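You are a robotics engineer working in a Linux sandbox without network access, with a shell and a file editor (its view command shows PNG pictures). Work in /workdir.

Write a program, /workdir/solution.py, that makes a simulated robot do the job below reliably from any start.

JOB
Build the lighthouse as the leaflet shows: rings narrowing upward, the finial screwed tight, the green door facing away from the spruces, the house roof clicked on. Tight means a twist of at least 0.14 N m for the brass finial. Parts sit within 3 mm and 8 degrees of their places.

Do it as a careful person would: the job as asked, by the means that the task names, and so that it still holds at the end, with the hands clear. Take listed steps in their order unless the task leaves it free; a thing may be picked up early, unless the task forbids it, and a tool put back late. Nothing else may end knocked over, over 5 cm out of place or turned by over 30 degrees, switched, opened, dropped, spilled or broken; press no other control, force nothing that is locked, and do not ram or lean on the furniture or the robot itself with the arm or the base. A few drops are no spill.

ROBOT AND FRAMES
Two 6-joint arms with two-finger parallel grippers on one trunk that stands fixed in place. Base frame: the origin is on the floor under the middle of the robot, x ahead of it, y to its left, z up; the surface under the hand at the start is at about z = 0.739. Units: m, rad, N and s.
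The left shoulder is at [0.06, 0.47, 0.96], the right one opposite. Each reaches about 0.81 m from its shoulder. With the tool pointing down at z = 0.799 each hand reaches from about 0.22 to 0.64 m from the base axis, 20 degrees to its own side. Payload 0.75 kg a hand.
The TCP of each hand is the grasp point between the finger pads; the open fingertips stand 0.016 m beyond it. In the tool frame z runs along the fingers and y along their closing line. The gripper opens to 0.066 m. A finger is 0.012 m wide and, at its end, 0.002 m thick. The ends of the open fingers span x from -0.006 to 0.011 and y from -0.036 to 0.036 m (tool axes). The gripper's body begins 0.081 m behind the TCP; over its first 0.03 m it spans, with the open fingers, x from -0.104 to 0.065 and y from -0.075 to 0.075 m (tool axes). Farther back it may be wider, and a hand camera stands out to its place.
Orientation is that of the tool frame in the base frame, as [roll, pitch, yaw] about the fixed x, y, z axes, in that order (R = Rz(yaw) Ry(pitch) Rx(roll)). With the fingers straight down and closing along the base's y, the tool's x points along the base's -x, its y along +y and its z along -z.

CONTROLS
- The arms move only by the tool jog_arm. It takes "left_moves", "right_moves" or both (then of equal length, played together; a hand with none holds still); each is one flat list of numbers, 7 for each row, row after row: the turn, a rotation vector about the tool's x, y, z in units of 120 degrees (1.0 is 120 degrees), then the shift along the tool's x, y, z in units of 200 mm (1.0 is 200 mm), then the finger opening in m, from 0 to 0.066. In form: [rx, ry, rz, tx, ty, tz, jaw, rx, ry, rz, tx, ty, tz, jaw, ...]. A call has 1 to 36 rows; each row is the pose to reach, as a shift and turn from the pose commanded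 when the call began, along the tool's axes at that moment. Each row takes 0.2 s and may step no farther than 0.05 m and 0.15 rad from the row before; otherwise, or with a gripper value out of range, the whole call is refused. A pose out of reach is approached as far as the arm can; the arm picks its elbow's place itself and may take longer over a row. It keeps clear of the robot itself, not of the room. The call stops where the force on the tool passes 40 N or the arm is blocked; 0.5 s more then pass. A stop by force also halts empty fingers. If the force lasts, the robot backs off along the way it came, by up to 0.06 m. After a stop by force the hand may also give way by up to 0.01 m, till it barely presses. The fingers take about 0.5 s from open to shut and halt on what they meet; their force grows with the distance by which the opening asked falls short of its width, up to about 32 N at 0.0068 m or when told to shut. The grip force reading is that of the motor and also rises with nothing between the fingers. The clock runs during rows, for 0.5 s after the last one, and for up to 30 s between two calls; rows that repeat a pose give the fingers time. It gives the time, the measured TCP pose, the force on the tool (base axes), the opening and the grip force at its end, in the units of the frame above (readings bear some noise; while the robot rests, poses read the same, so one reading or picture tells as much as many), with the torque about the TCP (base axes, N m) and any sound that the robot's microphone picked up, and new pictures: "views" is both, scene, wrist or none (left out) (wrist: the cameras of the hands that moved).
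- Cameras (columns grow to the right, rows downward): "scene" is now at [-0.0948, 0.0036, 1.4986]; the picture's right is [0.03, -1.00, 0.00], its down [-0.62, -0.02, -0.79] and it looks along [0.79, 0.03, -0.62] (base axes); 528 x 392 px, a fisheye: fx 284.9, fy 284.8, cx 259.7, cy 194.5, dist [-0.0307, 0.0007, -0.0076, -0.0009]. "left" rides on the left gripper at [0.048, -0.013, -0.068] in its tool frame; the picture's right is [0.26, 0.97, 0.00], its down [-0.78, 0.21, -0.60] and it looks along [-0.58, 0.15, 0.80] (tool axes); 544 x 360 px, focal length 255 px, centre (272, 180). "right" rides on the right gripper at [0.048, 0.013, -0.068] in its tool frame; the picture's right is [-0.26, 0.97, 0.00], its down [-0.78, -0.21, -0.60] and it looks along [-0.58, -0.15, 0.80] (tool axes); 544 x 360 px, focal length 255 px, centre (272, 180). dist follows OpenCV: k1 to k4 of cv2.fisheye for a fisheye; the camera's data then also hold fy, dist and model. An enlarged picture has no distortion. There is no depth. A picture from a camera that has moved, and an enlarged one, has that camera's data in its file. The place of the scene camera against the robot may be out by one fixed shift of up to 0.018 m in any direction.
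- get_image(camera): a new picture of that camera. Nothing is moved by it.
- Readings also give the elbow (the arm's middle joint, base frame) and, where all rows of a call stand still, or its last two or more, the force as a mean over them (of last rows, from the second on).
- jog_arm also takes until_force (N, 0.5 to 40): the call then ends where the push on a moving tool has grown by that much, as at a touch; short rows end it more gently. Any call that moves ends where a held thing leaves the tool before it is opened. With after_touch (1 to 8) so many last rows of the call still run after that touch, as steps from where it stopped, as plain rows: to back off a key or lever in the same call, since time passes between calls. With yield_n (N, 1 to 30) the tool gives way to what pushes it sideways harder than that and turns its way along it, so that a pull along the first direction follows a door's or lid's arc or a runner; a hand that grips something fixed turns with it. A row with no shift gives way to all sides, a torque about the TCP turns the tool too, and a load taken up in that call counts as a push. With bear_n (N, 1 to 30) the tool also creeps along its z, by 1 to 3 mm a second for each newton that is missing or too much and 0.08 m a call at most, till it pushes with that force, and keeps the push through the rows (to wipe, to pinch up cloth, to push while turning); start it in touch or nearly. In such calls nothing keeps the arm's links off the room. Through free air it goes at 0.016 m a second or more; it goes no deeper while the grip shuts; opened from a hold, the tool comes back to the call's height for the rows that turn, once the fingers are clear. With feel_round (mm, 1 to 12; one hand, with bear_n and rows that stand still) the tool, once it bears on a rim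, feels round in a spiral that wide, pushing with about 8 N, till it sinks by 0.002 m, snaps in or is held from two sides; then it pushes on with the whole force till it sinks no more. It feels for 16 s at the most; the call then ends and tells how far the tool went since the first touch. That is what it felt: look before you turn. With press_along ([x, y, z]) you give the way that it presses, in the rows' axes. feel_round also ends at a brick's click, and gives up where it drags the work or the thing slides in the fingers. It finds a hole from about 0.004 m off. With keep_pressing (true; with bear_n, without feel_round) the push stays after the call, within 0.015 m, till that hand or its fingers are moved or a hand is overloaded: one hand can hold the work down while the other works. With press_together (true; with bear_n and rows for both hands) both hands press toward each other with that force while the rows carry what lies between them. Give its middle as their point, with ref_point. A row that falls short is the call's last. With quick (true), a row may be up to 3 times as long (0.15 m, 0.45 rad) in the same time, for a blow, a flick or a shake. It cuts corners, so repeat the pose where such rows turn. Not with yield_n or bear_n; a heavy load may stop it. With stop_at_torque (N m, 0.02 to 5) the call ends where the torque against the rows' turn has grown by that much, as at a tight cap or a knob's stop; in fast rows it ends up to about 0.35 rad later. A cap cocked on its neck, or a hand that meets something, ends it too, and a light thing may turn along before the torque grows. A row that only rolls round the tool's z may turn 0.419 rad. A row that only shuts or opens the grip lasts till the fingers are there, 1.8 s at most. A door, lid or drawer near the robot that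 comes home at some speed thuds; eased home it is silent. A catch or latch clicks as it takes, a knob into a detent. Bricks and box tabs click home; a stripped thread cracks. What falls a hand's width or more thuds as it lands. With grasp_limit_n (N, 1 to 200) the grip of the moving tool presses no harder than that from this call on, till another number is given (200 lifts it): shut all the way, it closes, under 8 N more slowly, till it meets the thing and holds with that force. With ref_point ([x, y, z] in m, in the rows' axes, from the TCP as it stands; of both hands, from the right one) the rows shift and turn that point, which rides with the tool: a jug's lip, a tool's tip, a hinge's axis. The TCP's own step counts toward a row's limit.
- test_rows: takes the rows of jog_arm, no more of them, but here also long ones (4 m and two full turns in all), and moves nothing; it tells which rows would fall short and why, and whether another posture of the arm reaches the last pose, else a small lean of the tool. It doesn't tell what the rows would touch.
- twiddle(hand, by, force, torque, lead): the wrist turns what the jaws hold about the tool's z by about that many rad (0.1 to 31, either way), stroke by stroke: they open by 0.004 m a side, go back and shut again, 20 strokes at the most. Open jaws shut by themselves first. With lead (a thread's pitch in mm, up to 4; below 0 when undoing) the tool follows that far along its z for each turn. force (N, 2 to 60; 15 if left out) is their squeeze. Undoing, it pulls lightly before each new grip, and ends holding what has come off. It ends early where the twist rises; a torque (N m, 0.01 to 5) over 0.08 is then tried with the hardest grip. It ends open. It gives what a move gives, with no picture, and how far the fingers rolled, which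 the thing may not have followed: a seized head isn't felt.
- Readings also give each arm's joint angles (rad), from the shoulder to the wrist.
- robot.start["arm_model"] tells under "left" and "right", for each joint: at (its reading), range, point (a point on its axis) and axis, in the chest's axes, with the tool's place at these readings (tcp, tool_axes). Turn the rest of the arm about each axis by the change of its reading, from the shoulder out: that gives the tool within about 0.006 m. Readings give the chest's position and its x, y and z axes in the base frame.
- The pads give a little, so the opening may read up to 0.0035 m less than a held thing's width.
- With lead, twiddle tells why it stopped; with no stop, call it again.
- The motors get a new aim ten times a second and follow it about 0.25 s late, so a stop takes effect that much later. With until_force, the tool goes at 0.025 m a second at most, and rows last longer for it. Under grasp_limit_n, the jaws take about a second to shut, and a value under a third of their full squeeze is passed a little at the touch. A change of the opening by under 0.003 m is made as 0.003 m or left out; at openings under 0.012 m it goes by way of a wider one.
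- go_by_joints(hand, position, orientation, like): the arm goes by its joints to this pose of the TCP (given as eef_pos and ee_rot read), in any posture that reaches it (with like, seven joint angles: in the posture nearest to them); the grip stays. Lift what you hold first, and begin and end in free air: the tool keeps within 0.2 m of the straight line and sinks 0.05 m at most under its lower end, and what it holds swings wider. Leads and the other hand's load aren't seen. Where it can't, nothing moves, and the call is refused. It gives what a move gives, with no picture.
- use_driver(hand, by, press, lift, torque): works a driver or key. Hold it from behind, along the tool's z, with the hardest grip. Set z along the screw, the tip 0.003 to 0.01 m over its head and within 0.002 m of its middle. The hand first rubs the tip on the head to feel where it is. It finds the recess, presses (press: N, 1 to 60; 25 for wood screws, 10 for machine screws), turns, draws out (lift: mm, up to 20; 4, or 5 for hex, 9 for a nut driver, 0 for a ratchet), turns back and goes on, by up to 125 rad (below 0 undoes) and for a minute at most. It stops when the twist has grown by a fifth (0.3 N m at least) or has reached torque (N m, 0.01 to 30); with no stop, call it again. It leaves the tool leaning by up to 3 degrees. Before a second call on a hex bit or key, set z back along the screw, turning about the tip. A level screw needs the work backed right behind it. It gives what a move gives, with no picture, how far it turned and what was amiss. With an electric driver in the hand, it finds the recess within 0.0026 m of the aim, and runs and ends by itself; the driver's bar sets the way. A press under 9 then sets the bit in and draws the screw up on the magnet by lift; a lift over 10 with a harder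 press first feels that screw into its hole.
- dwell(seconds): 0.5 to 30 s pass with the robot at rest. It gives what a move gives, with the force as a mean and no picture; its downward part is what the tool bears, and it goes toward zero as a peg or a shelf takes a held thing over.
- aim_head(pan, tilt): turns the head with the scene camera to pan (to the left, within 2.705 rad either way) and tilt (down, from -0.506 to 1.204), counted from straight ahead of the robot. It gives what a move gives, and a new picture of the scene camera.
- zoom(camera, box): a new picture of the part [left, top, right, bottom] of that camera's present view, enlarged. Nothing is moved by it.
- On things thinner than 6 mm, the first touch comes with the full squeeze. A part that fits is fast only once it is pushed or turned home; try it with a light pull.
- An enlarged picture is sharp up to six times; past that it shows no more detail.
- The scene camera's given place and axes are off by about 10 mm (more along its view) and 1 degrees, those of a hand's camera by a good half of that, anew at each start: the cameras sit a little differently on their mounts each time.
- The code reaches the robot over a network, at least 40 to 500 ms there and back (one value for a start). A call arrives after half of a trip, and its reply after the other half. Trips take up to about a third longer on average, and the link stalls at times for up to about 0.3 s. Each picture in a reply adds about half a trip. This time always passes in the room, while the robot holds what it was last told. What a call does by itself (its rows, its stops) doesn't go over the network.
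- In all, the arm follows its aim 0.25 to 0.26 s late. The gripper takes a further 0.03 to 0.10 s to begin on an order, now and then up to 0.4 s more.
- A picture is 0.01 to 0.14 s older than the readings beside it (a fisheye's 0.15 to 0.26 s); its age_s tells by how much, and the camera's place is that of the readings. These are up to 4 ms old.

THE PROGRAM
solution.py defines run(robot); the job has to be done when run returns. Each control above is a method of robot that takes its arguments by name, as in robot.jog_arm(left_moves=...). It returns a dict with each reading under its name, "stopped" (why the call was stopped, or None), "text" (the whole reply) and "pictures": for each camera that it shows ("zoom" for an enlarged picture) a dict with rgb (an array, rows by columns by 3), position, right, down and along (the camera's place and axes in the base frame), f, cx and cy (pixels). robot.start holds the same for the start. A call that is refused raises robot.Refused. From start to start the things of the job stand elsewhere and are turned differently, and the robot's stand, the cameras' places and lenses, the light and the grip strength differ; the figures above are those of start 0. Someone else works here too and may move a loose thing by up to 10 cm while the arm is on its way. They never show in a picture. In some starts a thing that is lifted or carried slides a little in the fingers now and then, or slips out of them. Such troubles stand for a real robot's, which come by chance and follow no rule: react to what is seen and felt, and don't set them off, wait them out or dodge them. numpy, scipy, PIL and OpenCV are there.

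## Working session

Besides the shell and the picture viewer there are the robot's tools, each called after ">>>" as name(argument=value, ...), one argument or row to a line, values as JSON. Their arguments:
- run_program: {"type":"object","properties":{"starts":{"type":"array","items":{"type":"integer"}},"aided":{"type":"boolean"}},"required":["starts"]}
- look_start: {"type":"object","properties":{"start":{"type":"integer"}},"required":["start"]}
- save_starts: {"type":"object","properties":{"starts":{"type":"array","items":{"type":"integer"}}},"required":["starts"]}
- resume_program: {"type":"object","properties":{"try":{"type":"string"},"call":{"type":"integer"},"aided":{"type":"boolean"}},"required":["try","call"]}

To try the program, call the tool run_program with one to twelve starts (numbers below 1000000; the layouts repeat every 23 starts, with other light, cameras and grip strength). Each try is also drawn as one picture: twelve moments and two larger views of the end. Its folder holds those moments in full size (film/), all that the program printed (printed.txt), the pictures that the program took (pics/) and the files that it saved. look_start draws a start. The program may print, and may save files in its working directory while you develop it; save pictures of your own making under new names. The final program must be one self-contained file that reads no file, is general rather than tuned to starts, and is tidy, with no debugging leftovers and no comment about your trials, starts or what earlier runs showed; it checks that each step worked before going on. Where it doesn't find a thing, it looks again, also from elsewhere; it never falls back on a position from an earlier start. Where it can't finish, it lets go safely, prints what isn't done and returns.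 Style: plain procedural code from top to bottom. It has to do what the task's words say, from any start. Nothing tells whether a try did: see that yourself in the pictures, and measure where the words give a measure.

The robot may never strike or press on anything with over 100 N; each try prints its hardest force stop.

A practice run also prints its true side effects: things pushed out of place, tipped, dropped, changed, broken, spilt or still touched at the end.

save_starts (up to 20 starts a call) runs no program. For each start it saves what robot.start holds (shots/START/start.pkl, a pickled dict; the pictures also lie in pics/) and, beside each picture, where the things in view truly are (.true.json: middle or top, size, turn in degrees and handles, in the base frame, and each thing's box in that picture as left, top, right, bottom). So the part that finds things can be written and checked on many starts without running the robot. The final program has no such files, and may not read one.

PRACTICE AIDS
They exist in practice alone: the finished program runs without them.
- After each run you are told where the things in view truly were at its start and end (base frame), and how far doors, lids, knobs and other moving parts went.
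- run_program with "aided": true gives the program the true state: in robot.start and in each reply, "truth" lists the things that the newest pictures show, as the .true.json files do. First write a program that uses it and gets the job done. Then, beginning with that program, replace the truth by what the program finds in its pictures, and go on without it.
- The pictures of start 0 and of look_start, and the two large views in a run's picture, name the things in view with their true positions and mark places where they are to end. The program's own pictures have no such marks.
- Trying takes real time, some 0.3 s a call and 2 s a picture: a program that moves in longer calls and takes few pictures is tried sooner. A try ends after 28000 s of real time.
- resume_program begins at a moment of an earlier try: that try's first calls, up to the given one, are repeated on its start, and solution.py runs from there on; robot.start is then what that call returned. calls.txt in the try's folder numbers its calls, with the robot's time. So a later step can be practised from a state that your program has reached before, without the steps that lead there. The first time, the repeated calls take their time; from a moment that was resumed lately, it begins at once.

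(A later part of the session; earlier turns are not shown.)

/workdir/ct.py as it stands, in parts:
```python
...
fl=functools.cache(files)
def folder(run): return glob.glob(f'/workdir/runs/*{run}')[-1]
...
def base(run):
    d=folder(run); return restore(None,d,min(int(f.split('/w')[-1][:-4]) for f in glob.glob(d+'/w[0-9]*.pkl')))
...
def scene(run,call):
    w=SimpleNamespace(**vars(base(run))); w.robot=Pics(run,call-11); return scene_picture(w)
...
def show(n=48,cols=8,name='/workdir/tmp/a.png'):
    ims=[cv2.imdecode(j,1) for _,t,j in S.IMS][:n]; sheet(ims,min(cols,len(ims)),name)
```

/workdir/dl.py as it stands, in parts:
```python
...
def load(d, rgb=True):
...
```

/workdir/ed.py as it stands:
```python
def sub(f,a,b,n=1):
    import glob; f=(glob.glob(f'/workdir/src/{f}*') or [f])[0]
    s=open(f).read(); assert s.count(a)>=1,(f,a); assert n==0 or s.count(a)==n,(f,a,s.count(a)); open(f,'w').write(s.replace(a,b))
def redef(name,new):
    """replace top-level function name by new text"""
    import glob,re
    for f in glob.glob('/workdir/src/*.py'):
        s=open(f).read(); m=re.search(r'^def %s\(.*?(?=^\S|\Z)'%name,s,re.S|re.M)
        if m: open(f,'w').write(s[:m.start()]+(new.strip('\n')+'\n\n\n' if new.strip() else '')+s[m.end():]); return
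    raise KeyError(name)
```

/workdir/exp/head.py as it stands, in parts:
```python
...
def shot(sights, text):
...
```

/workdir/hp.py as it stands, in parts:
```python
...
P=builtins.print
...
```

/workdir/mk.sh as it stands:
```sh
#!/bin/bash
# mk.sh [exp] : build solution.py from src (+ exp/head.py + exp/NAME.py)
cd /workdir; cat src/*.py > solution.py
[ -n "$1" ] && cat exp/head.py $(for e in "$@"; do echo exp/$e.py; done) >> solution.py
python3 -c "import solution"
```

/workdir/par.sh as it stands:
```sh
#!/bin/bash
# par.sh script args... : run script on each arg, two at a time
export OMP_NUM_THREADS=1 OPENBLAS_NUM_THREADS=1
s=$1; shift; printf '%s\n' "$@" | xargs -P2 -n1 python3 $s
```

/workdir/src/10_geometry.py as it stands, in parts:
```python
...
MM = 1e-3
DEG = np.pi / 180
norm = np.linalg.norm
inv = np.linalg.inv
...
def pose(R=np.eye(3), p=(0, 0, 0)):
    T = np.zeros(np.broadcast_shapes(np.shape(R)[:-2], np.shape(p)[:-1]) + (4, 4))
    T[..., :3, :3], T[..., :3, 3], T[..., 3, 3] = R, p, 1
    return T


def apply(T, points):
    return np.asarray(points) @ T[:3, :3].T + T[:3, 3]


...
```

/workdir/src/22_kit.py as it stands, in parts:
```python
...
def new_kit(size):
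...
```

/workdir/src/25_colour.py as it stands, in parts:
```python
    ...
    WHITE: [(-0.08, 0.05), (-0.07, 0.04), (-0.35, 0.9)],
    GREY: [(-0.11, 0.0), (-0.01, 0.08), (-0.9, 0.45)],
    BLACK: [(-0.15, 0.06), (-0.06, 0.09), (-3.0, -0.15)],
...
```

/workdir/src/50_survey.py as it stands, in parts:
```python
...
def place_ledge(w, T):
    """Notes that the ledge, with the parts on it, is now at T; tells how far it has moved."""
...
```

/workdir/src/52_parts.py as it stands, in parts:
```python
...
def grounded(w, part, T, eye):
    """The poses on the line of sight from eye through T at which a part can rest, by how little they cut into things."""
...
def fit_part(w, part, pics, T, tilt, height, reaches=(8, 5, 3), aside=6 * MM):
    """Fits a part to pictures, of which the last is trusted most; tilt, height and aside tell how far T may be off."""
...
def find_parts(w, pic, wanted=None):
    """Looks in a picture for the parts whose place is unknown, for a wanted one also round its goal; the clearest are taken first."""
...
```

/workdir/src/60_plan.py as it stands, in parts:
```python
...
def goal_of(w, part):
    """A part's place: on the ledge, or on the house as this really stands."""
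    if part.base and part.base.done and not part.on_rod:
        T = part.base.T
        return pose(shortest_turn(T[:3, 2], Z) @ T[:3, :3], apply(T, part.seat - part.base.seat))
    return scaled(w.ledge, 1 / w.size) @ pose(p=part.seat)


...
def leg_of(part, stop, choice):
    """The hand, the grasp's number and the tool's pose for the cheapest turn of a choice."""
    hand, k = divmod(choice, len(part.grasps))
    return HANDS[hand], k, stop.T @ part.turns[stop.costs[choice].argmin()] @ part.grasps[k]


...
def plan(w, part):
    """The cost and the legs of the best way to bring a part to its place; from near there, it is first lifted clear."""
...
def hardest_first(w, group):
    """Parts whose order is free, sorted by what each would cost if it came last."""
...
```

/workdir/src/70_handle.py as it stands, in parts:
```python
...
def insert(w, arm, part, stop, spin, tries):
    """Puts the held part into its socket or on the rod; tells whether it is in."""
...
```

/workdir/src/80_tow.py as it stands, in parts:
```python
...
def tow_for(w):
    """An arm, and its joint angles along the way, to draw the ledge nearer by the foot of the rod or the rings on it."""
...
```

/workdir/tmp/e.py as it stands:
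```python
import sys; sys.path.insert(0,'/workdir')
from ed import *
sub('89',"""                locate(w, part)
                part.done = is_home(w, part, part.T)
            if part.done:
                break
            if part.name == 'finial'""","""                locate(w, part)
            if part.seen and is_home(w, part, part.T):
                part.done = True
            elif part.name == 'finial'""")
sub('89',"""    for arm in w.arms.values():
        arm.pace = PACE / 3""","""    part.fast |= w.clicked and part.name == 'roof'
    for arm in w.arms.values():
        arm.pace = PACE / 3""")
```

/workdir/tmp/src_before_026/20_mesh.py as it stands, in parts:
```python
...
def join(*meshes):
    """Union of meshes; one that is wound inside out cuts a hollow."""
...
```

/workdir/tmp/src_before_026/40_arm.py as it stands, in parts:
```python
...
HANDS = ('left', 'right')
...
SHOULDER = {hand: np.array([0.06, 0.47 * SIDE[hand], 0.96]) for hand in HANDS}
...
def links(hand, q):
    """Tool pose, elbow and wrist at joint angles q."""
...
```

View /workdir/tmp/b.png

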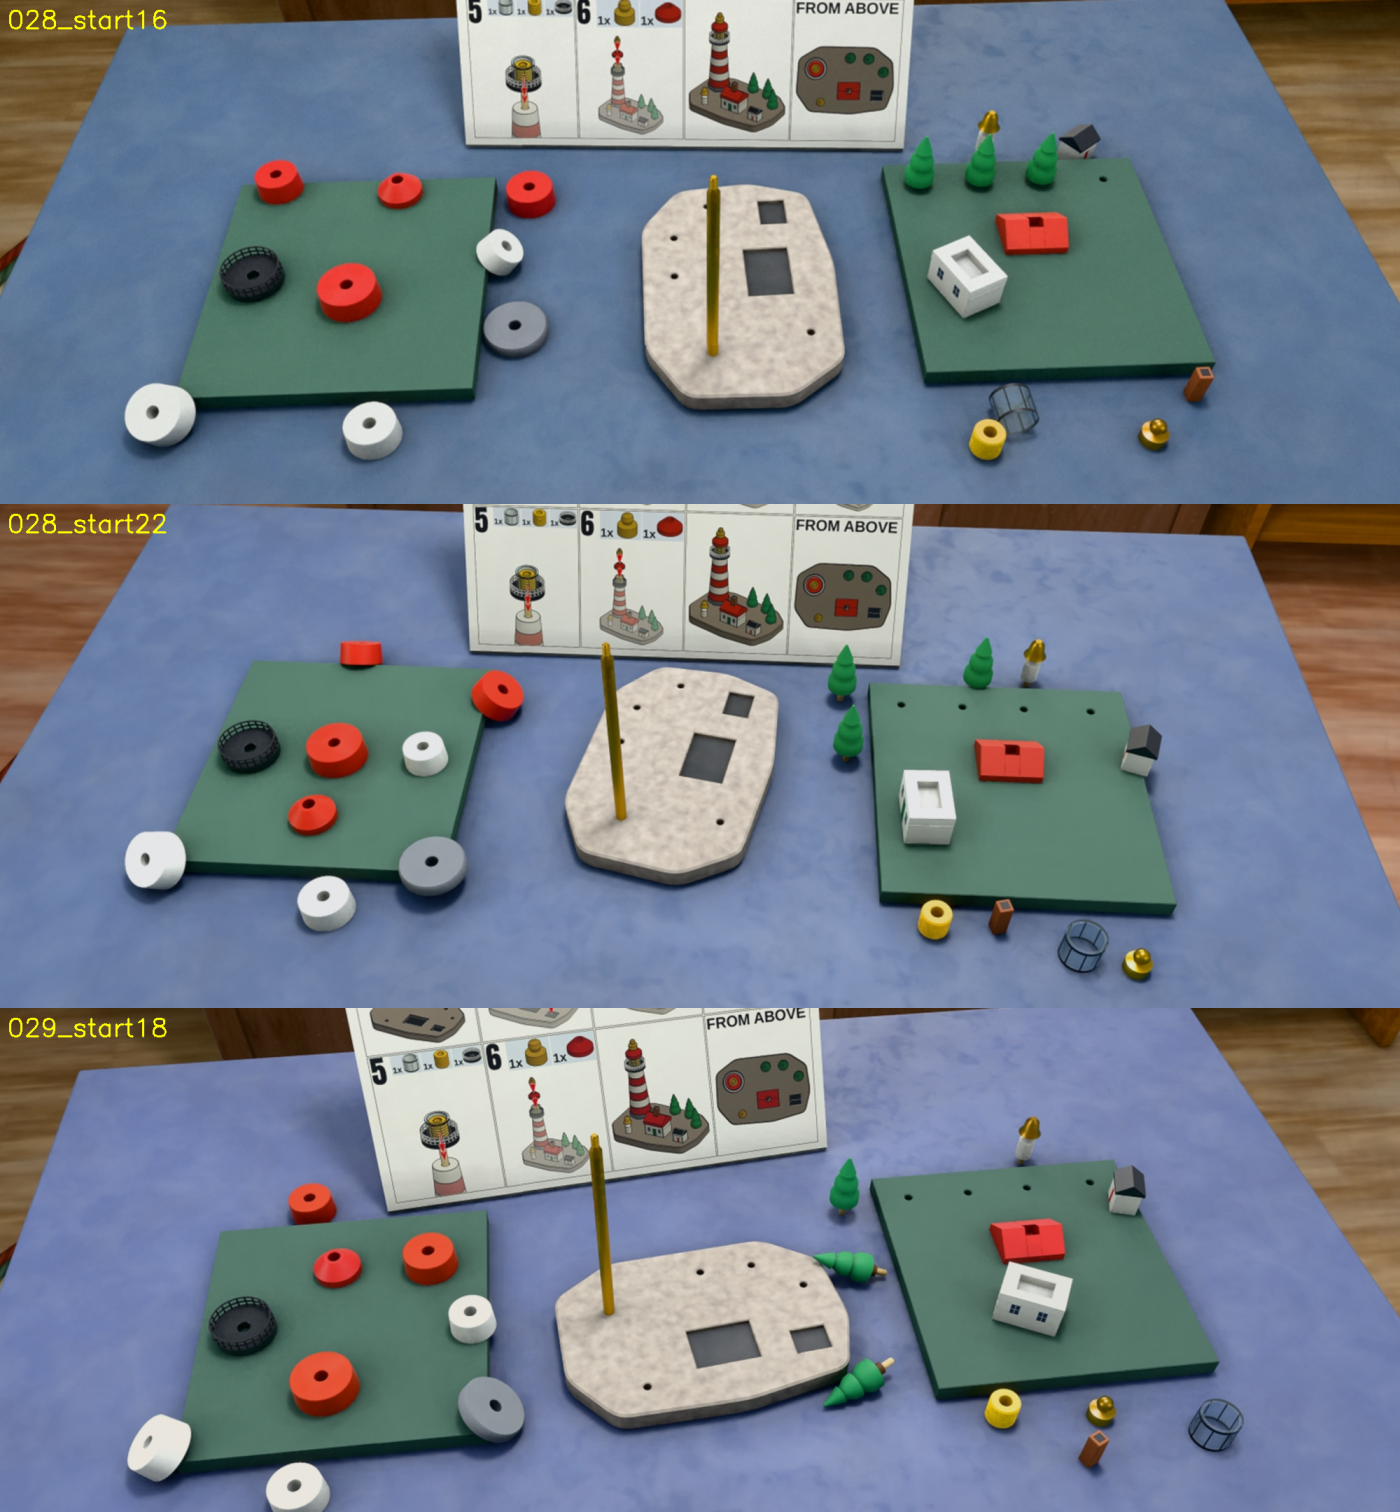

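```bash
cd /workdir && cat src/60_plan.py src/22_kit.py
```

```text
# ---------------------------------------------------------------- choosing grasps

HOVER = 0.018


def grasps_of(grips, size):
    """Poses of the tool in a part's frame, the width that each holds, and a cost for holding less firmly."""
    poses, widths, costs = [], [], []
    for (axis, width, height, reluctance), side, pitch, (depth, higher) in itertools.product(
            grips, (1, -1), np.arange(-150, 180, 7.5), ((5, 0), (11, 0), (11, 2.5), (11, 5), (11, 8), (13, 0))):
        up = X if axis[2] else Z
        R = np.column_stack([np.cross(side * axis, -up), side * axis, -up]) @ about(1, pitch * DEG)
        poses.append(pose(R, (height * size * Z + higher * up - R @ [3.3, 0, depth]) * MM))
        widths.append(width * size * MM)
        costs.append(reluctance + 0.12 * higher + 0.004 * depth ** 2 + 0.5 * (pitch / 90) ** 2 + 0.06 * max(0, width * size - 48))
    return np.array(poses), np.array(widths), np.array(costs)


def goal_of(w, part):
    """A part's place: on the ledge, or on the house as this really stands."""
    if part.base and part.base.done and not part.on_rod:
        T = part.base.T
        return pose(shortest_turn(T[:3, 2], Z) @ T[:3, :3], apply(T, part.seat - part.base.seat))
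    return scaled(w.ledge, 1 / w.size) @ pose(p=part.seat)


def entry(w, part):
    """How far above its place a part comes clear of its socket or the rod."""
    return ROD_TOP * MM * w.size - part.seat[2] if part.on_rod else part.socket


def is_threaded(w, part, T):
    """Whether a part at T may be on the rod or in its socket."""
    off = (T - goal_of(w, part))[:3, 3]
    return norm(off[:2]) < part.radius and off[2] < entry(w, part)


def way_in(T, rise):
    """Tool poses at a grasp T, backed off from it along the fingers, and raised over it."""
    backed = [shifted(T, -back * T[..., :3, 2]) for back in (0, 0.012, 0.028, 0.05)]
    return np.stack(backed + [shifted(T, share * rise * Z) for share in (0.2, 0.45, 0.7, 1)], -3)


def station(w, part, T, rise=0.04, toll=0.0, seat=None):
    """A pose of a part, with a first estimate of what each hand, grasp and turn of it costs there."""
    tools = T @ part.turns @ part.grasps[:, None]
    corners = np.array([(x, y, z) for x, half, z in ((-112, 25, -97), (65, 4, -62), (0, 75, -72)) for y in (-half, half)]) * MM
    clear = (tools[..., 2, :3] @ corners.T).min(-1) + tools[..., 2, 3] > w.table + 5 * MM
    costs = np.full((2, *clear.shape), np.inf)
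    for cost, hand in zip(costs, HANDS):
        q = joints_for(hand, way_in(tools[clear], rise)[:, [0, 3, 5, 7]])
        spare = leeway(q).min(1)
        strain = 6 * np.maximum(0.4 - spare, 0) ** 2 + 0.08 * (q[:, 0, 3] ** 2 + 0.3 * q[:, 0, 5] ** 2)
        cost[clear] = np.where(spare > 0, toll + strain + 0.5 * (1 + tools[clear][:, 2, 2]), np.inf)
    return SimpleNamespace(T=T, rise=rise, seat=seat, costs=costs.reshape(-1, len(part.turns)), checked=set())


def leg_of(part, stop, choice):
    """The hand, the grasp's number and the tool's pose for the cheapest turn of a choice."""
    hand, k = divmod(choice, len(part.grasps))
    return HANDS[hand], k, stop.T @ part.turns[stop.costs[choice].argmin()] @ part.grasps[k]


def check(w, room, part, stop, choice):
    """Adds to the costs of a choice at a station for coming close to things; tells whether it was checked before."""
    known = True
    while (choice, (spin := stop.costs[choice].argmin())) not in stop.checked and np.isfinite(stop.costs[choice, spin]):
        hand, k, T = leg_of(part, stop, choice)
        q = joints_for(hand, way_in(T, stop.rise))
        free = clearance(w, room, hand, q[:1], part.openings[k], enough=0.008)[0]
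        if free > 0.5 * MM:
            free = clearance(w, room, hand, q, part.openings[k], enough=0.008).min()
        stop.costs[choice, spin] += 1.5 * MM / free - 0.15 if free > 0.5 * MM and leeway(q).min() > 0 else np.inf
        stop.checked.add((choice, spin))
        known = False
    return known


def cheapest_chain(w, room, part, start, rests, goals):
    """The cheapest series of legs (choice, from, to) that brings a part from start to a goal by way of up to two rests."""
    stops = [start, *rests, *goals]
    table = np.array([stop.costs.min(1) for stop in stops])
    while True:
        reached, trail, best = np.where(np.arange(len(stops)) == 0, 0, np.inf), [], (np.inf,)
        for legs in range(1, 4 if rests else 2):
            taking = reached[:, None] + table
            putting = taking.min(0) + np.tile(part.costs, 2) + table
            reached = putting.min(1)
            trail.append((taking.argmin(0), putting.argmin(1)))
            end = len(stops) - len(goals) + reached[-len(goals):].argmin()
            best = min(best, (reached[end], legs, end))
            reached[-len(goals):] = np.inf
        if np.isinf(best[0]):
            return np.inf, []
        chain, end = [], best[2]
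        for sources, choices in trail[:best[1]][::-1]:
            chain.insert(0, (choices[end], sources[choices[end]], end))
            end = chain[0][1]
        ends = [(choice, k) for choice, *pair in chain for k in pair]
        if all([check(w, room, part, stops[k], choice) for choice, k in ends]):
            return best[0], [(choice, stops[a], stops[b]) for choice, a, b in chain]
        for choice, k in ends:
            table[k, choice] = stops[k].costs[choice].min()


def free_spots(w, part):
    """Points on the table and near the edges of the mats where a part can be set down with room round it."""
    grid = np.stack(np.meshgrid(np.arange(0.29, 0.6, 0.01), np.arange(-0.5, 0.5, 0.01), w.table), -1).reshape(-1, 3)
    things = [apply(other.T, other.shell) for other in w.parts if other is not part and other.T is not None]
    room = cKDTree(np.concatenate([w.leaflet, *things])[:, :2]).query(grid[:, :2])[0]
    for k, (T, rim, top) in enumerate(slabs(w)):
        beyond = outside(rim, apply(inv(T), grid))
        on_mat = (beyond < -0.6 * part.radius - 0.012) & (k > 0)
        room = np.where(on_mat, room, np.minimum(room, beyond))
        grid[on_mat, 2] += top * w.size
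    crowding = 4 * np.maximum(part.radius + 0.045 - room, 0) + (room < part.radius + 0.012)
    wishes = [(0.33, 0), (0.36, 0.25), (0.36, -0.25), *(apply(T, -0.1 * X)[:2] for T in w.mats)]
    return grid[np.unique([np.argmin(norm(grid[:, :2] - wish, axis=1) + crowding) for wish in wishes])]


def rests_for(w, part):
    """Stations at which a part can be set down and taken anew; a peg may stand in another's hole meanwhile."""
    rests = [station(w, part, goal_of(w, other), toll=2, seat=other) for other in w.parts
             if other is not part and not other.done and other.seat[2] == part.seat[2] and part.round and not part.on_rod]
    for spot, face in itertools.product(free_spots(w, part), part.faces):
        rolls = part.round and abs(face[2]) < 0.9
        for heading in np.arange(0, 360, 30 if rolls or not part.round else 360) * DEG:
            R = about(2, heading) @ shortest_turn(face, -Z)
            T = pose(R, spot - R @ part.middle + Z * ((part.shell - part.middle) @ face).max())
            rests.append(station(w, part, T, toll=1 + 0.5 * rolls))
    return rests


def goals_for(w, part):
    """Stations at a part's place; a part on the rod may be let go above it if the hand has no room."""
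    return [station(w, part, shifted(goal_of(w, part), up * Z), entry(w, part) + HOVER - up, 50 * up, part)
            for up in (0, 0.01, 0.025, 0.045, 0.07, 0.1) if up == 0 or up < part.socket - 0.01]


def plan(w, part):
    """The cost and the legs of the best way to bring a part to its place; from near there, it is first lifted clear."""
    rise = max(0.04, is_threaded(w, part, part.T) * (entry(w, part) + HOVER - (part.T - goal_of(w, part))[2, 3]))
    room, start, goals = obstacles(w, part), station(w, part, part.T, rise), goals_for(w, part)
    cost, chain = cheapest_chain(w, room, part, start, [], goals)
    if cost > 6:
        cost, chain = cheapest_chain(w, room, part, start, rests_for(w, part), goals)
    return cost, chain


def hardest_first(w, group):
    """Parts whose order is free, sorted by what each would cost if it came last."""
    costs = []
    for part in group:
        later = altered(w, parts=[altered(other, T=goal_of(w, other), done=True) if other is not part and k < len(group) else other
                                  for k, other in enumerate(w.parts)])
        cost = 0 if part.T is None else plan(later, part)[0]
        costs.append(min(cost, 50) + 10 * norm(goal_of(w, part)[:3, 3] - SHOULDER['right']))
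    return [group[k] for k in np.argsort(costs)[::-1]]


# ---------------------------------------------------------------- the kit, in mm at full size

USUAL_SIZE = 0.96
DECK, ROD_STEP, ROD_TOP, POCKET_DEPTH, MAT_THICKNESS = 22.6, 216.6, 227, 5, 18
ROD, BELL_HOLE, HOUSE_POCKET, SHED_POCKET = (-79, 31.4), (-63, -56.6), (11, -26.6), (87, -38.6)
SPRUCE_HOLES = [(11, 59.4), (59, 57.4), (99, 23.4)]


def ledge_mesh():
    corners = [(-125.3, 57.6), (-128.7, -33.2), (-93.1, -82.4), (18.5, -88.4), (111.4, -74.7), (128.8, -17.4),
               (123.1, 51.2), (74.9, 87.4), (-70.4, 89.5)]
    levels = [(0, 0, 3.8), (1, 0, 3.8), (1, 0, DECK - 2.5), (1, 1.75, DECK), (0, 0, DECK)]
    slab = loft([np.insert(k * rounded(corners, 20, inset), 2, z, 1) for k, inset, z in levels], [SHADE, SHADE, STONE, STONE])
    holes = [lathe([(0, DECK), (8.5, DECK), (6.5, DECK - 1), (0, DECK - 1)], [STONE, STONE, DARK], at, 16)
             for at in [BELL_HOLE, *SPRUCE_HOLES]]
    floor = DECK - POCKET_DEPTH
    pockets = [block([(0, 0, DECK), (l + 2, w + 2, DECK), (l, w, DECK - 1), (l, w, floor), (0, 0, floor)],
                     [STONE, STONE, SHADE, SHADE], at) for l, w, at in ((57.6, 41.4, HOUSE_POCKET), (31.8, 25.5, SHED_POCKET))]
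    return join(slab, MAST, *map(dent, holes + pockets))


def mat_mesh():
    mesh = block([(0, 0, 0), (255, 255, 0), (255, 255, MAT_THICKNESS), (0, 0, MAT_THICKNESS)], [DARK, DARK, MAT])
    return showing(mesh, mesh['V'][mesh['edges'], 2].min(1) > 0)


def leaflet_mesh(a, b):
    """The leaflet on its stand, leaning back from the line between a and b."""
    back = unit(np.cross(b - a, Z))
    ring = np.array([0 * Z, 280 * Z + 150 * back, 170 * back])
    return loft([end / MM + ring * k + ring.mean(0) * (1 - k) for end, k in ((a, 0), (a, 1), (b, 1), (b, 0))], SHADE)


def fingers_mesh(gap):
    sections = [(-66, -25, 30, 6.3, 28), (-57, -25, 32, 6.3, 28), (-42.6, -21.1, 20.7, 5.1, 26.3), (16, -1.3, 8.9, 0, 0.5)]
    rings = np.array([[(a, inner, z), (b, inner, z), (b, outer, z), (a, outer, z)] for z, a, b, inner, outer in sections])
    rings = np.array([rings[0] * 0 + rings[0].mean(0), *rings, rings[0] * 0 + rings[-1].mean(0)]) + Y * gap / 2 / MM
    mesh = join(loft(rings, DARK), loft(rings[:, ::-1] * [1, -1, 1], DARK))
    return {**mesh, 'sharp': mesh['sharp'] & False}


def house_mesh():
    walls = block([(0, 0, 0.3), (56, 40, 0.3), (56, 40, 35.8), (30.8, 18.6, 35.8), (30.8, 18.6, 26), (0, 0, 26)], WHITE)
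    windows = [patch(side * x, y, 21, 7.7, 11, DARK) for side in (-1, 1) for x, y in ((16, -20.1), (12, 20.1))]
    return join(walls, patch(0, -20.1, 14, 10.8, 24, GREEN), *windows)


def shed_mesh():
    walls = block([(0, 0, 0), (30, 24, 0), (30, 24, 24), (0, 0, 24)], WHITE)
    doors = [patch(0, y, 9.1, 5.6, 16.8, RED) for y in (-12.5, 12.5)]
    return join(walls, *doors, prism([(-14, 24), (14, 24), (14, 26.7), (0, 37), (-14, 26.7)], 31, BLACK))


def roof_mesh():
    body = prism([(-23, 0), (23, 0), (23, 7.7), (0, 23.4), (-23, 7.7)], 58, RED)
    mouth = np.array([(1, 0, 23.4), (1, 1, 19), (-1, 1, 19), (-1, 0, 23.4), (-1, -1, 19), (1, -1, 19)]) * [6.45, 6.45, 1]
    flue = loft([mouth * 0 + Z * 23.4, mouth, mouth * [1, 1, 0] + Z * 5, mouth * 0 + Z * 5], RED)
    flue['N'][:6] *= -1
    flue['sharp'] &= flue['sides'].max(1) >= 6
    return join(body, flue, block([(0, 0, -8), (30, 18, -8), (30, 18, 0), (0, 0, 0)], RED))


def window_mesh():
    bars = [lathe([(0, 2), (0.1, 2), (0.1, 26), (0, 26)], WIRE, 16.8 * about_z[:2], 3)
            for about_z in (turn(Z * k * np.pi / 4)[0] for k in range(8))]
    return join(hoop(33.8, 1.2), hoop(33.8, 26.8), *bars, *(hoop(d, z, GLASS) for d in (28, 34) for z in (0, 28)))


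def ring_mesh(k):
    return tube([(54 - 2.8 * k, 0.3), (51.2 - 2.8 * k, 20.7)], (RED, WHITE)[k % 2])


MAST = lathe([(0, DECK), (9.8, DECK), (9.8, 211.9), (5.8, ROD_STEP), (5.8, 226), (3.8, ROD_TOP), (0, ROD_TOP)], BRASS, ROD, 24)
LEDGE = ledge_mesh()
PAD = mat_mesh()
LEDGE_RIM, PAD_RIM = (ConvexHull(mesh['V'][:, :2]).equations for mesh in (LEDGE, PAD))
RINGS = [f'{size} {colour} ring' for size in ('large', 'medium', 'small') for colour in ('red', 'white')]
MESHES = {
    'bell post': lathe([(0, 0), (4.2, 0), (6.2, 1), (6.2, 12), (16, 12), (16, 31.6), (9, 35), (5.2, 35), (5.2, 41.5), (21.6, 41.5),
                        (15.7, 45.7), (12.5, 55.3), (5.7, 59.4), (0, 59.4)], [WOOD] * 3 + [WHITE] * 4 + [BLACK] + [BRASS] * 5, n=24),
    'spruce': lathe([(0, 0), (4.4, 0), (6.2, 1), (6.2, 12), (11, 12), (11, 19.2), (28, 19.2), (28, 29.3), (18.6, 39.3), (23, 39.3),
                     (22.2, 45.3), (13.2, 55.2), (16, 55.2), (1.8, 73.6), (0, 73.6)], [WOOD] * 3 + [BARK] * 2 + [GREEN] * 9, n=24),
    'shed': shed_mesh(),
    'house': house_mesh(),
    'roof': roof_mesh(),
    'chimney': block([(0, 0, 0), (11.7, 11.7, 0), (11.7, 11.7, 34), (7.1, 7.1, 34), (0, 0, 34)], [BRICK] * 3 + [BLACK]),
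    'plinth': tube([(58, 0.5), (55.5, 11.7)], GREY),
    **{name: ring_mesh(k) for k, name in enumerate(RINGS)},
    'gallery': join(tube([(51.4, 0), (53, 8)], [BLACK, DARK] * 2), hoop(51, 13.4), hoop(51, 18.4)),
    'lens': tube([(24.4, 0.3), (26, 6), (26, 18), (24.4, 23.7)], AMBER),
    'window': window_mesh(),
    'dome': creased(tube([(42, 0.3), (42, 8), (19.1, 19.8)], RED), 8),
    'finial': lathe([(0, 9), (7, 9), (7, 0), (22, 0), (22, 11), (7.5, 12.9), (11.6, 14.8), (13.8, 18.6), (11.9, 22.1), (6.9, 24.6),
                     (0, 25.5)], [SHEEN] * 4 + [BRASS] * 6),
}
BLURRED = {**MESHES, 'gallery': lathe([(0, 0), (53, 0), (53, 19.5), (0, 19.5)], [BLACK, DARK, BLACK])}


# ---------------------------------------------------------------- the parts, in the leaflet's order

ROUND = 24
PEGGED = ('bell post', 'spruce', 'roof')
FASTENED = ('roof', 'finial')
REVERSIBLE = ('lens', 'window')
UNCLEAR_END_ON = dict(window=2.5, finial=1)  # costs of the grasps in which the hand's camera looks along these parts
HOUSE_FOOT = DECK - POCKET_DEPTH
# Name, place on the ledge, height there, depth of its socket, turns that leave it as it was,
# and grips (closing axis, width, height, reluctance).
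STEPS = [
    ('bell post', BELL_HOLE, DECK - 12, 12, ROUND, [(Y, 16, 23, 0), (Y, 18, 45, 3)]),
    *[('spruce', hole, DECK - 12, 12, ROUND, [(Y, 28, 25, 0), (Y, 22.6, 42, 1.5), (Y, 15, 57, 4)]) for hole in SPRUCE_HOLES],
    ('shed', SHED_POCKET, HOUSE_FOOT, POCKET_DEPTH, 2, [(X, 30.5, 17, 0), (Y, 28, 25, 1), (Z, 37, 18.5, 2)]),
    ('house', HOUSE_POCKET, HOUSE_FOOT, POCKET_DEPTH, 1, [(Y, 40, 20, 0), (X, 56, 20, 0), (Z, 36, 18, 2)]),
    ('roof', HOUSE_POCKET, HOUSE_FOOT + 36, 8, 2, [(X, 58, 9, 0), (Y, 46, 4, 1)]),
    ('chimney', HOUSE_POCKET, HOUSE_FOOT + 43.3, 16, 4, [(Y, 11.7, 26, 0), (Y, 11.7, 14, 1), (Z, 34, 17, 2)]),
    ('plinth', ROD, DECK, 0, ROUND, [(Y, 57, 6, 0)]),
    *[(name, ROD, DECK + 12 + 21 * k, 0, ROUND, [(Y, 53 - 2.8 * k, 10, 0)]) for k, name in enumerate(RINGS)],
    ('gallery', ROD, DECK + 138, 0, ROUND, [(Y, 53, 6, 0)]),
    ('lens', ROD, DECK + 146, 0, ROUND, [(Y, 26, 14, 0), (Z, 24, 12, 2)]),
    ('window', ROD, DECK + 146, 24, ROUND, [(Y, 34, 17, 0), (Z, 28, 14, 4)]),
    ('dome', ROD, DECK + 174, 0, ROUND, [(Y, 42, 3, 0)]),
    ('finial', ROD, DECK + 194, 10, ROUND, [(Y, 22, 5.5, 0), (Y, 13.6, 18.6, 3), (Z, 25, 12.5, 5)]),
]


def faces_of(V, is_round):
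    """The directions that point down when corners V, given from their centre of weight, rest firmly on a table."""
    normals = ConvexHull(V).equations[:, :3]
    if is_round:
        normals = np.outer(norm(normals[:, :2], axis=1), X) + normals * Z
    tipped = about(2, np.arange(8) * np.pi / 4) @ unit(Z + 0.5 * X)
    faces = []
    for n in sorted(normals, key=lambda n: (V @ n).max()):
        if all(n @ face < 0.98 for face in faces) and (V @ shortest_turn(Z, n) @ tipped.T).max(0).min() > (V @ n).max() - 0.3 * MM:
            faces.append(n)
    return faces


def new_part(step, size):
    name, at, height, socket, turns, grips = step
    mesh, blurred = (dict(meshes[name], V=meshes[name]['V'] * size) for meshes in (MESHES, BLURRED))
    a, b, c = mesh['V'][mesh['F']].transpose(1, 0, 2)
    area = norm(np.cross(b - a, c - a), axis=1)
    middle = area @ (a + b + c) / 3 / area.sum() * Z
    grasps, widths, costs = grasps_of(grips, size)
    costs += UNCLEAR_END_ON.get(name, 0) * (np.abs(grasps[:, 2, :3] @ [-0.55, 0, 0.83]) > 0.92)
    openings = np.minimum(np.ptp(mesh['V'] @ grasps[:, :3, 1].T, axis=0) + 0.012, WIDE)
    faces = [face for face in faces_of(mesh['V'] - middle, turns == ROUND) if face[2] < 0.9 or name not in REVERSIBLE]
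    return SimpleNamespace(
        name=name, mesh=mesh, blurred=blurred, middle=middle, radius=norm(mesh['V'] - middle, axis=1).max(),
        paints=np.flatnonzero(np.bincount(mesh['paint'], area * ~np.isin(mesh['paint'], (SHEEN, DARK, GLASS))) > 0.25 * area.sum()),
        shell=shell(mesh['V'], 2 * MM), faces=faces, round=turns == ROUND,
        seat=np.array([*at, height]) * MM * size, socket=(socket or ROD_STEP - height) * MM * size, on_rod=at == ROD, boxy=height == HOUSE_FOOT,
        turns=pose(about(2, np.arange(turns) * 2 * np.pi / turns)), grasps=grasps, widths=widths, openings=openings, costs=costs,
        T=None, seen=[], missed=[], base=None, fast=name not in FASTENED, done=False)


def new_kit(size):
    parts = [new_part(step, size) for step in STEPS]
    for below, part in zip(parts, parts[1:]):
        if (below.seat[:2] == part.seat[:2]).all():
            part.base = below
    return parts
```

```bash
cd /workdir && cat > tmp/l4.py <<'E'
import sys,resource; sys.path.insert(0,'/workdir')
from ct import *
run=sys.argv[1]; d=folder(run); k=min(int(f.split('/w')[-1][:-4]) for f in glob.glob(d+'/w[0-9]*.pkl'))
w=base(run); pic=scene(run,k); part=next(p for p in w.parts if p.name==sys.argv[2]); eye=w.head[:3,3]; T=part.T
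for U in (T,pose(p=apply(T,part.middle)-part.middle)):
    for V in grounded(w,part,U,eye):
        for tilt in (1e-4,.15):
            f=fit_part(w,part,[pic],V,tilt,MM); P(np.round(f.T[:3,3]/MM,1),round(np.arccos(np.clip(f.T[2,2],-1,1))/DEG),round(f.support,2),round(f.score*1e3)); shot(f.sights,f'{f.support:.2f}')
show(cols=6)
E
python3 tmp/l4.py 028_start16 plinth; cat tmp/t2.py tmp/p2.py; python3 - <<'E'
import sys; sys.path.insert(0,'/workdir')
from ct import *
for run in open('/workdir/tmp/RUNS2').read().split():
    L=fl(run)[1]
    if 'truth' in L[0][2]: P(run,[(t['name'][:12],round(t['tilt'])) for t in L[0][2]['truth'] if t['tilt']>55])
E
```

```text
[490.4 167.6 754.7] 176 0.7 54
[490.3 167.5 754.8] 176 0.71 58
[490.3 167.4 743.2] 0 0.67 57
[490.1 167.2 743.5] 1 0.69 63
exec(open('tmp/d1.py').read().split("if __name__")[0])
st=int(sys.argv[1]); w,pic=world(st); Ts=pickle.load(open(f'tmp/det{st}.pkl','rb'))
for p,T in zip(w.parts,Ts): p.T=T
cell=2.5*MM
points=np.stack(np.meshgrid(np.arange(0.8,0.15,-cell),np.arange(0.6,-0.6,-cell),w.table,indexing='ij'),-1)[:,:,0]
im=np.clip(sample(cv2.blur(pic['rgb'],(3,3)),project(pic,points)),0,255).astype(np.uint8)
px=lambda p:(int((0.6-p[1])/cell),int((0.8-p[0])/cell))

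for k in range(3):
    t=time.time(); w.arms={h:SimpleNamespace(hand=h) for h in HANDS}; r=tow_for(w)
    if not r: print(st,'end',f'{overreach(w,w.ledge):.2f} {time.time()-t:.1f}s',[round(float(norm((goal_of(w,w.parts[-1])[:3,3]-SHOULDER[h])[:2])),3) for h in HANDS], stroke_for(w,w.parts[-1])[2]/DEG); break
    h=r[0].hand; A,B=links(h,r[1][[3,-1]])[0]; c=overreach(w,w.ledge); cl=clearance(w,obstacles(w),h,r[1][:4],WIDE).min(); w.ledge=B@inv(A)@w.ledge; w.furniture=furniture(w)
    print(st,f'{time.time()-t:.1f}s {c:.2f}',(B-A)[:2,3],h,f'h {(A[2,3]-w.table)*1e3:.0f} lean {np.arccos(-A[2,2])/DEG*np.sign(A[2,0]):.0f} turn {turn_vector(B@inv(A))[2]/DEG:.0f} leeway {leeway(r[1]).min():.2f} clear {cl/MM:.0f}')
    cv2.polylines(im,[cv2.convexHull(np.int32([px(p) for p in apply(w.ledge,LEDGE['V'])]))],True,(255,255,0),1)
    for T in (A,B): cv2.line(im,px(T[:3,3]),px(T[:3,3]-.2*T[:3,2]),(255,0,255),2)
Image.fromarray(im).save(f'tmp/tow{st}.png')
exec(open('tmp/d1.py').read().split("if __name__")[0])
st=int(sys.argv[1]); w,pic=world(st); Ts=pickle.load(open(f'tmp/det{st}.pkl','rb'))
for p,T in zip(w.parts,Ts): p.T=T
if w.parts[15].T[2,2]<0: w.parts[15].T=grounded(w,w.parts[15],lookalikes(w.parts[15],w.parts[15].T)[1],pic['camera'][:3,3])[0]
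out=[]; t0=time.time()
w.parts[:6]=hardest_first(w,w.parts[:6]); out.append(''.join(p.name[:2] for p in w.parts[:6]))
for p in w.parts:
    t=time.time(); c,ch=plan(w,p); d=''
    for choice,a,b in ch:
        h,k,A=leg_of(p,a,choice); B=leg_of(p,b,choice)[2]; d+=f' g{k//528}{h[0]}{np.arccos(-A[2,2])/DEG:.0f}>{np.arccos(-B[2,2])/DEG:.0f}'+'H'*(b.seat is not None and b.seat is not p)
    up=(b.T-goal_of(w,p))[2,3] if ch else 0
    if c>4 or len(ch)>1 or up>.011: out.append(f'{p.name}(t{np.arccos(min(1,p.T[2,2]))/DEG:.0f}) c{c:.1f}{d}'+(f' up{up*1e3:.0f}' if up else '')+f' {time.time()-t:.0f}s')
    p.T=goal_of(w,p); p.done=True
print(st,f'{time.time()-t0:.0f}s rod',[round(norm((goal_of(w,p)[:3,3]-SHOULDER[h])[:2]),2).item() for h in HANDS],' | '.join(out))
028_start12 []
028_start13 [('small red ri', 94), ('amber lens', 90)]
028_start14 [('small red ri', 94), ('amber lens', 180), ('oil shed', 89)]
028_start15 [('oil shed', 89)]
028_start16 [('lantern wind', 90)]
028_start17 [('small white ', 180)]
028_start19 []
028_start20 []
028_start21 []
028_start22 []
029_start18 [('toy spruce', 71)]
019_start0 []
019_start3 [('oil shed', 89)]
019_start5 [('oil shed', 85)]
019_start7 []
020_start2 [('brick chimne', 90), ('oil shed', 144)]
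020_start4 [('small red ri', 94)]
020_start6 [('small red ri', 94), ('toy spruce', 60)]
020_start9 [('keeper house', 90), ('oil shed', 89), ('toy spruce', 75)]
021_start1 []
021_start8 [('small red ri', 94), ('oil shed', 144)]
021_start10 [('oil shed', 89)]
021_start11 [('oil shed', 85), ('toy spruce', 69)]
027_start33 [('oil shed', 89)]
027_start24 []
027_start26 []
027_start29 [('small red ri', 94), ('toy spruce', 60)]
```

View /workdir/tmp/a.png

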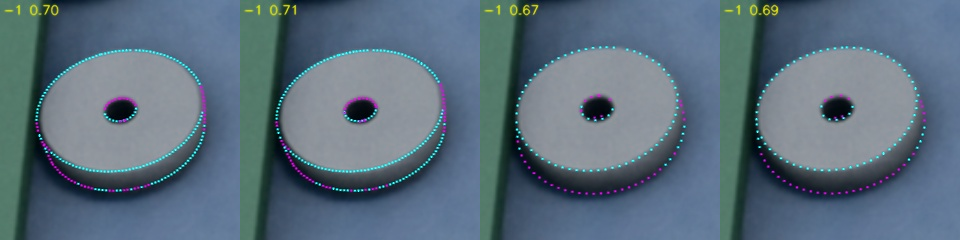

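```bash
cd /workdir && python3 - <<'E'
from ed import *
sub('25_','GREY: [(-0.11, 0.0), (-0.01, 0.08), (-0.9, 0.45)]','GREY: [(-0.11, 0.0), (-0.01, 0.08), (-1.3, 0.45)]')
E
./mk.sh bear; python3 tmp/l4.py 028_start16 plinth
cat > tmp/p3.py <<'E'
# whole plan offline from the head detection of a run
import sys,time; sys.path.insert(0,'/workdir')
from ct import *
run=sys.argv[1]; d=folder(run); k=min(int(f.split('/w')[-1][:-4]) for f in glob.glob(d+'/w[0-9]*.pkl'))
w=base(run); w.parts=new_kit(w.size); f=f'/workdir/tmp/det_{run}.pkl'
if not os.path.exists(f): S.find_parts(w,scene(run,k)); pickle.dump([p.T for p in w.parts],open(f,'wb'))
for p,T in zip(w.parts,pickle.load(open(f,'rb'))): p.T=T
out=[]; t0=time.time()
w.parts[:6]=hardest_first(w,w.parts[:6]); out.append(''.join(p.name[:2] for p in w.parts[:6]))
for p in w.parts:
    for _ in range(4):
        r=tow_for(w)
        if not r: break
        A,B=links(r[0].hand,r[1][[3,-1]])[0]; place_ledge(w,B@inv(A)@w.ledge); out.append(f'TOW{np.round((B-A)[:2,3]/MM).astype(int).tolist()}')
    t=time.time(); c,ch=plan(w,p); d=''
    for choice,a,b in ch:
        h,k,A=leg_of(p,a,choice); B=leg_of(p,b,choice)[2]; d+=f' g{k//528}{h[0]}{np.arccos(-A[2,2])/DEG:.0f}>{np.arccos(-B[2,2])/DEG:.0f}'+'H'*(b.seat is not None and b.seat is not p)
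    up=(b.T-goal_of(w,p))[2,3] if ch else 0
    if c>4.5 or len(ch)>1 or up>.011: out.append(f'{p.name}(t{np.arccos(np.clip(p.T[2,2],-1,1))/DEG:.0f}) c{c:.1f}{d}'+(f' up{up*1e3:.0f}' if up else ''))
    p.T=goal_of(w,p); p.done=True
P(run,f'{time.time()-t0:.0f}s rod',[round(norm((goal_of(w,p)[:3,3]-SHOULDER[h])[:2]),2).item() for h in HANDS],' | '.join(out))
E
./par.sh tmp/p3.py $(ls runs | grep -E "^02[89]" | grep -v 028_start18) 2>&1 | sort
```

```text
[490.5 167.6 754.6] 176 0.73 65
[490.2 167.6 754.9] 175 0.73 64
[490.3 167.4 743.2] 0 0.7 68
[489.9 167.1 743.6] 1 0.69 67
  h,k,A=leg_of(p,a,choice); B=leg_of(p,b,choice)[2]; d+=f' g{k//528}{h[0]}{np.arccos(-A[2,2])/DEG:.0f}>{np.arccos(-B[2,2])/DEG:.0f}'+'H'*(b.seat is not None and b.seat is not p)
  h,k,A=leg_of(p,a,choice); B=leg_of(p,b,choice)[2]; d+=f' g{k//528}{h[0]}{np.arccos(-A[2,2])/DEG:.0f}>{np.arccos(-B[2,2])/DEG:.0f}'+'H'*(b.seat is not None and b.seat is not p)
  h,k,A=leg_of(p,a,choice); B=leg_of(p,b,choice)[2]; d+=f' g{k//528}{h[0]}{np.arccos(-A[2,2])/DEG:.0f}>{np.arccos(-B[2,2])/DEG:.0f}'+'H'*(b.seat is not None and b.seat is not p)
  h,k,A=leg_of(p,a,choice); B=leg_of(p,b,choice)[2]; d+=f' g{k//528}{h[0]}{np.arccos(-A[2,2])/DEG:.0f}>{np.arccos(-B[2,2])/DEG:.0f}'+'H'*(b.seat is not None and b.seat is not p)
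/workdir/tmp/p3.py:17: RuntimeWarning: invalid value encountered in arccos
/workdir/tmp/p3.py:17: RuntimeWarning: invalid value encountered in arccos
/workdir/tmp/p3.py:17: RuntimeWarning: invalid value encountered in arccos
/workdir/tmp/p3.py:17: RuntimeWarning: invalid value encountered in arccos
028_start12 64s rod [0.6, 0.46] beshhospspsp | TOW[-270, -30]
028_start13 51s rod [0.46, 0.63] bespsphospsh | TOW[-180, 0] | small red ring(t94) c5.8 g0l19>113 up45
028_start14 51s rod [0.66, 0.52] besphoshspsp | TOW[-180, -75] | spruce(t52) cinf | shed(t89) c5.4 g1r29>60 g0r15>15
028_start15 66s rod [0.56, 0.51] hospshspspbe | TOW[-90, -60]
028_start16 50s rod [0.6, 0.5] shspspsphobe | TOW[-105, -60] | shed(t0) c5.7 g0r30>30 g1r23>23
028_start17 43s rod [0.63, 0.48] behoshspspsp | TOW[-255, -60] | small white ring(t180) c7.1 g0l45>41 g0l41>53
028_start19 40s rod [0.68, 0.52] behoshspspsp | TOW[-165, -45] | plinth(t43) c3.0 g0l14>45 up25
028_start20 49s rod [0.51, 0.72] spbehospspsh | TOW[-105, 30] | roof(t0) cinf
028_start21 56s rod [0.52, 0.61] spspbehospsh | TOW[-180, -75] | spruce(t100) c8.3 g0r36>37 g0r55>45
028_start22 46s rod [0.59, 0.5] spspshsphobe | TOW[-165, -105]
029_start18 69s rod [0.48, 0.6] spspspbehosh | TOW[-165, 0] | spruce(t100) c5.9 g0r12>10 g0r63>37 | plinth(t141) c10.4 g0l60>90 up100
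```

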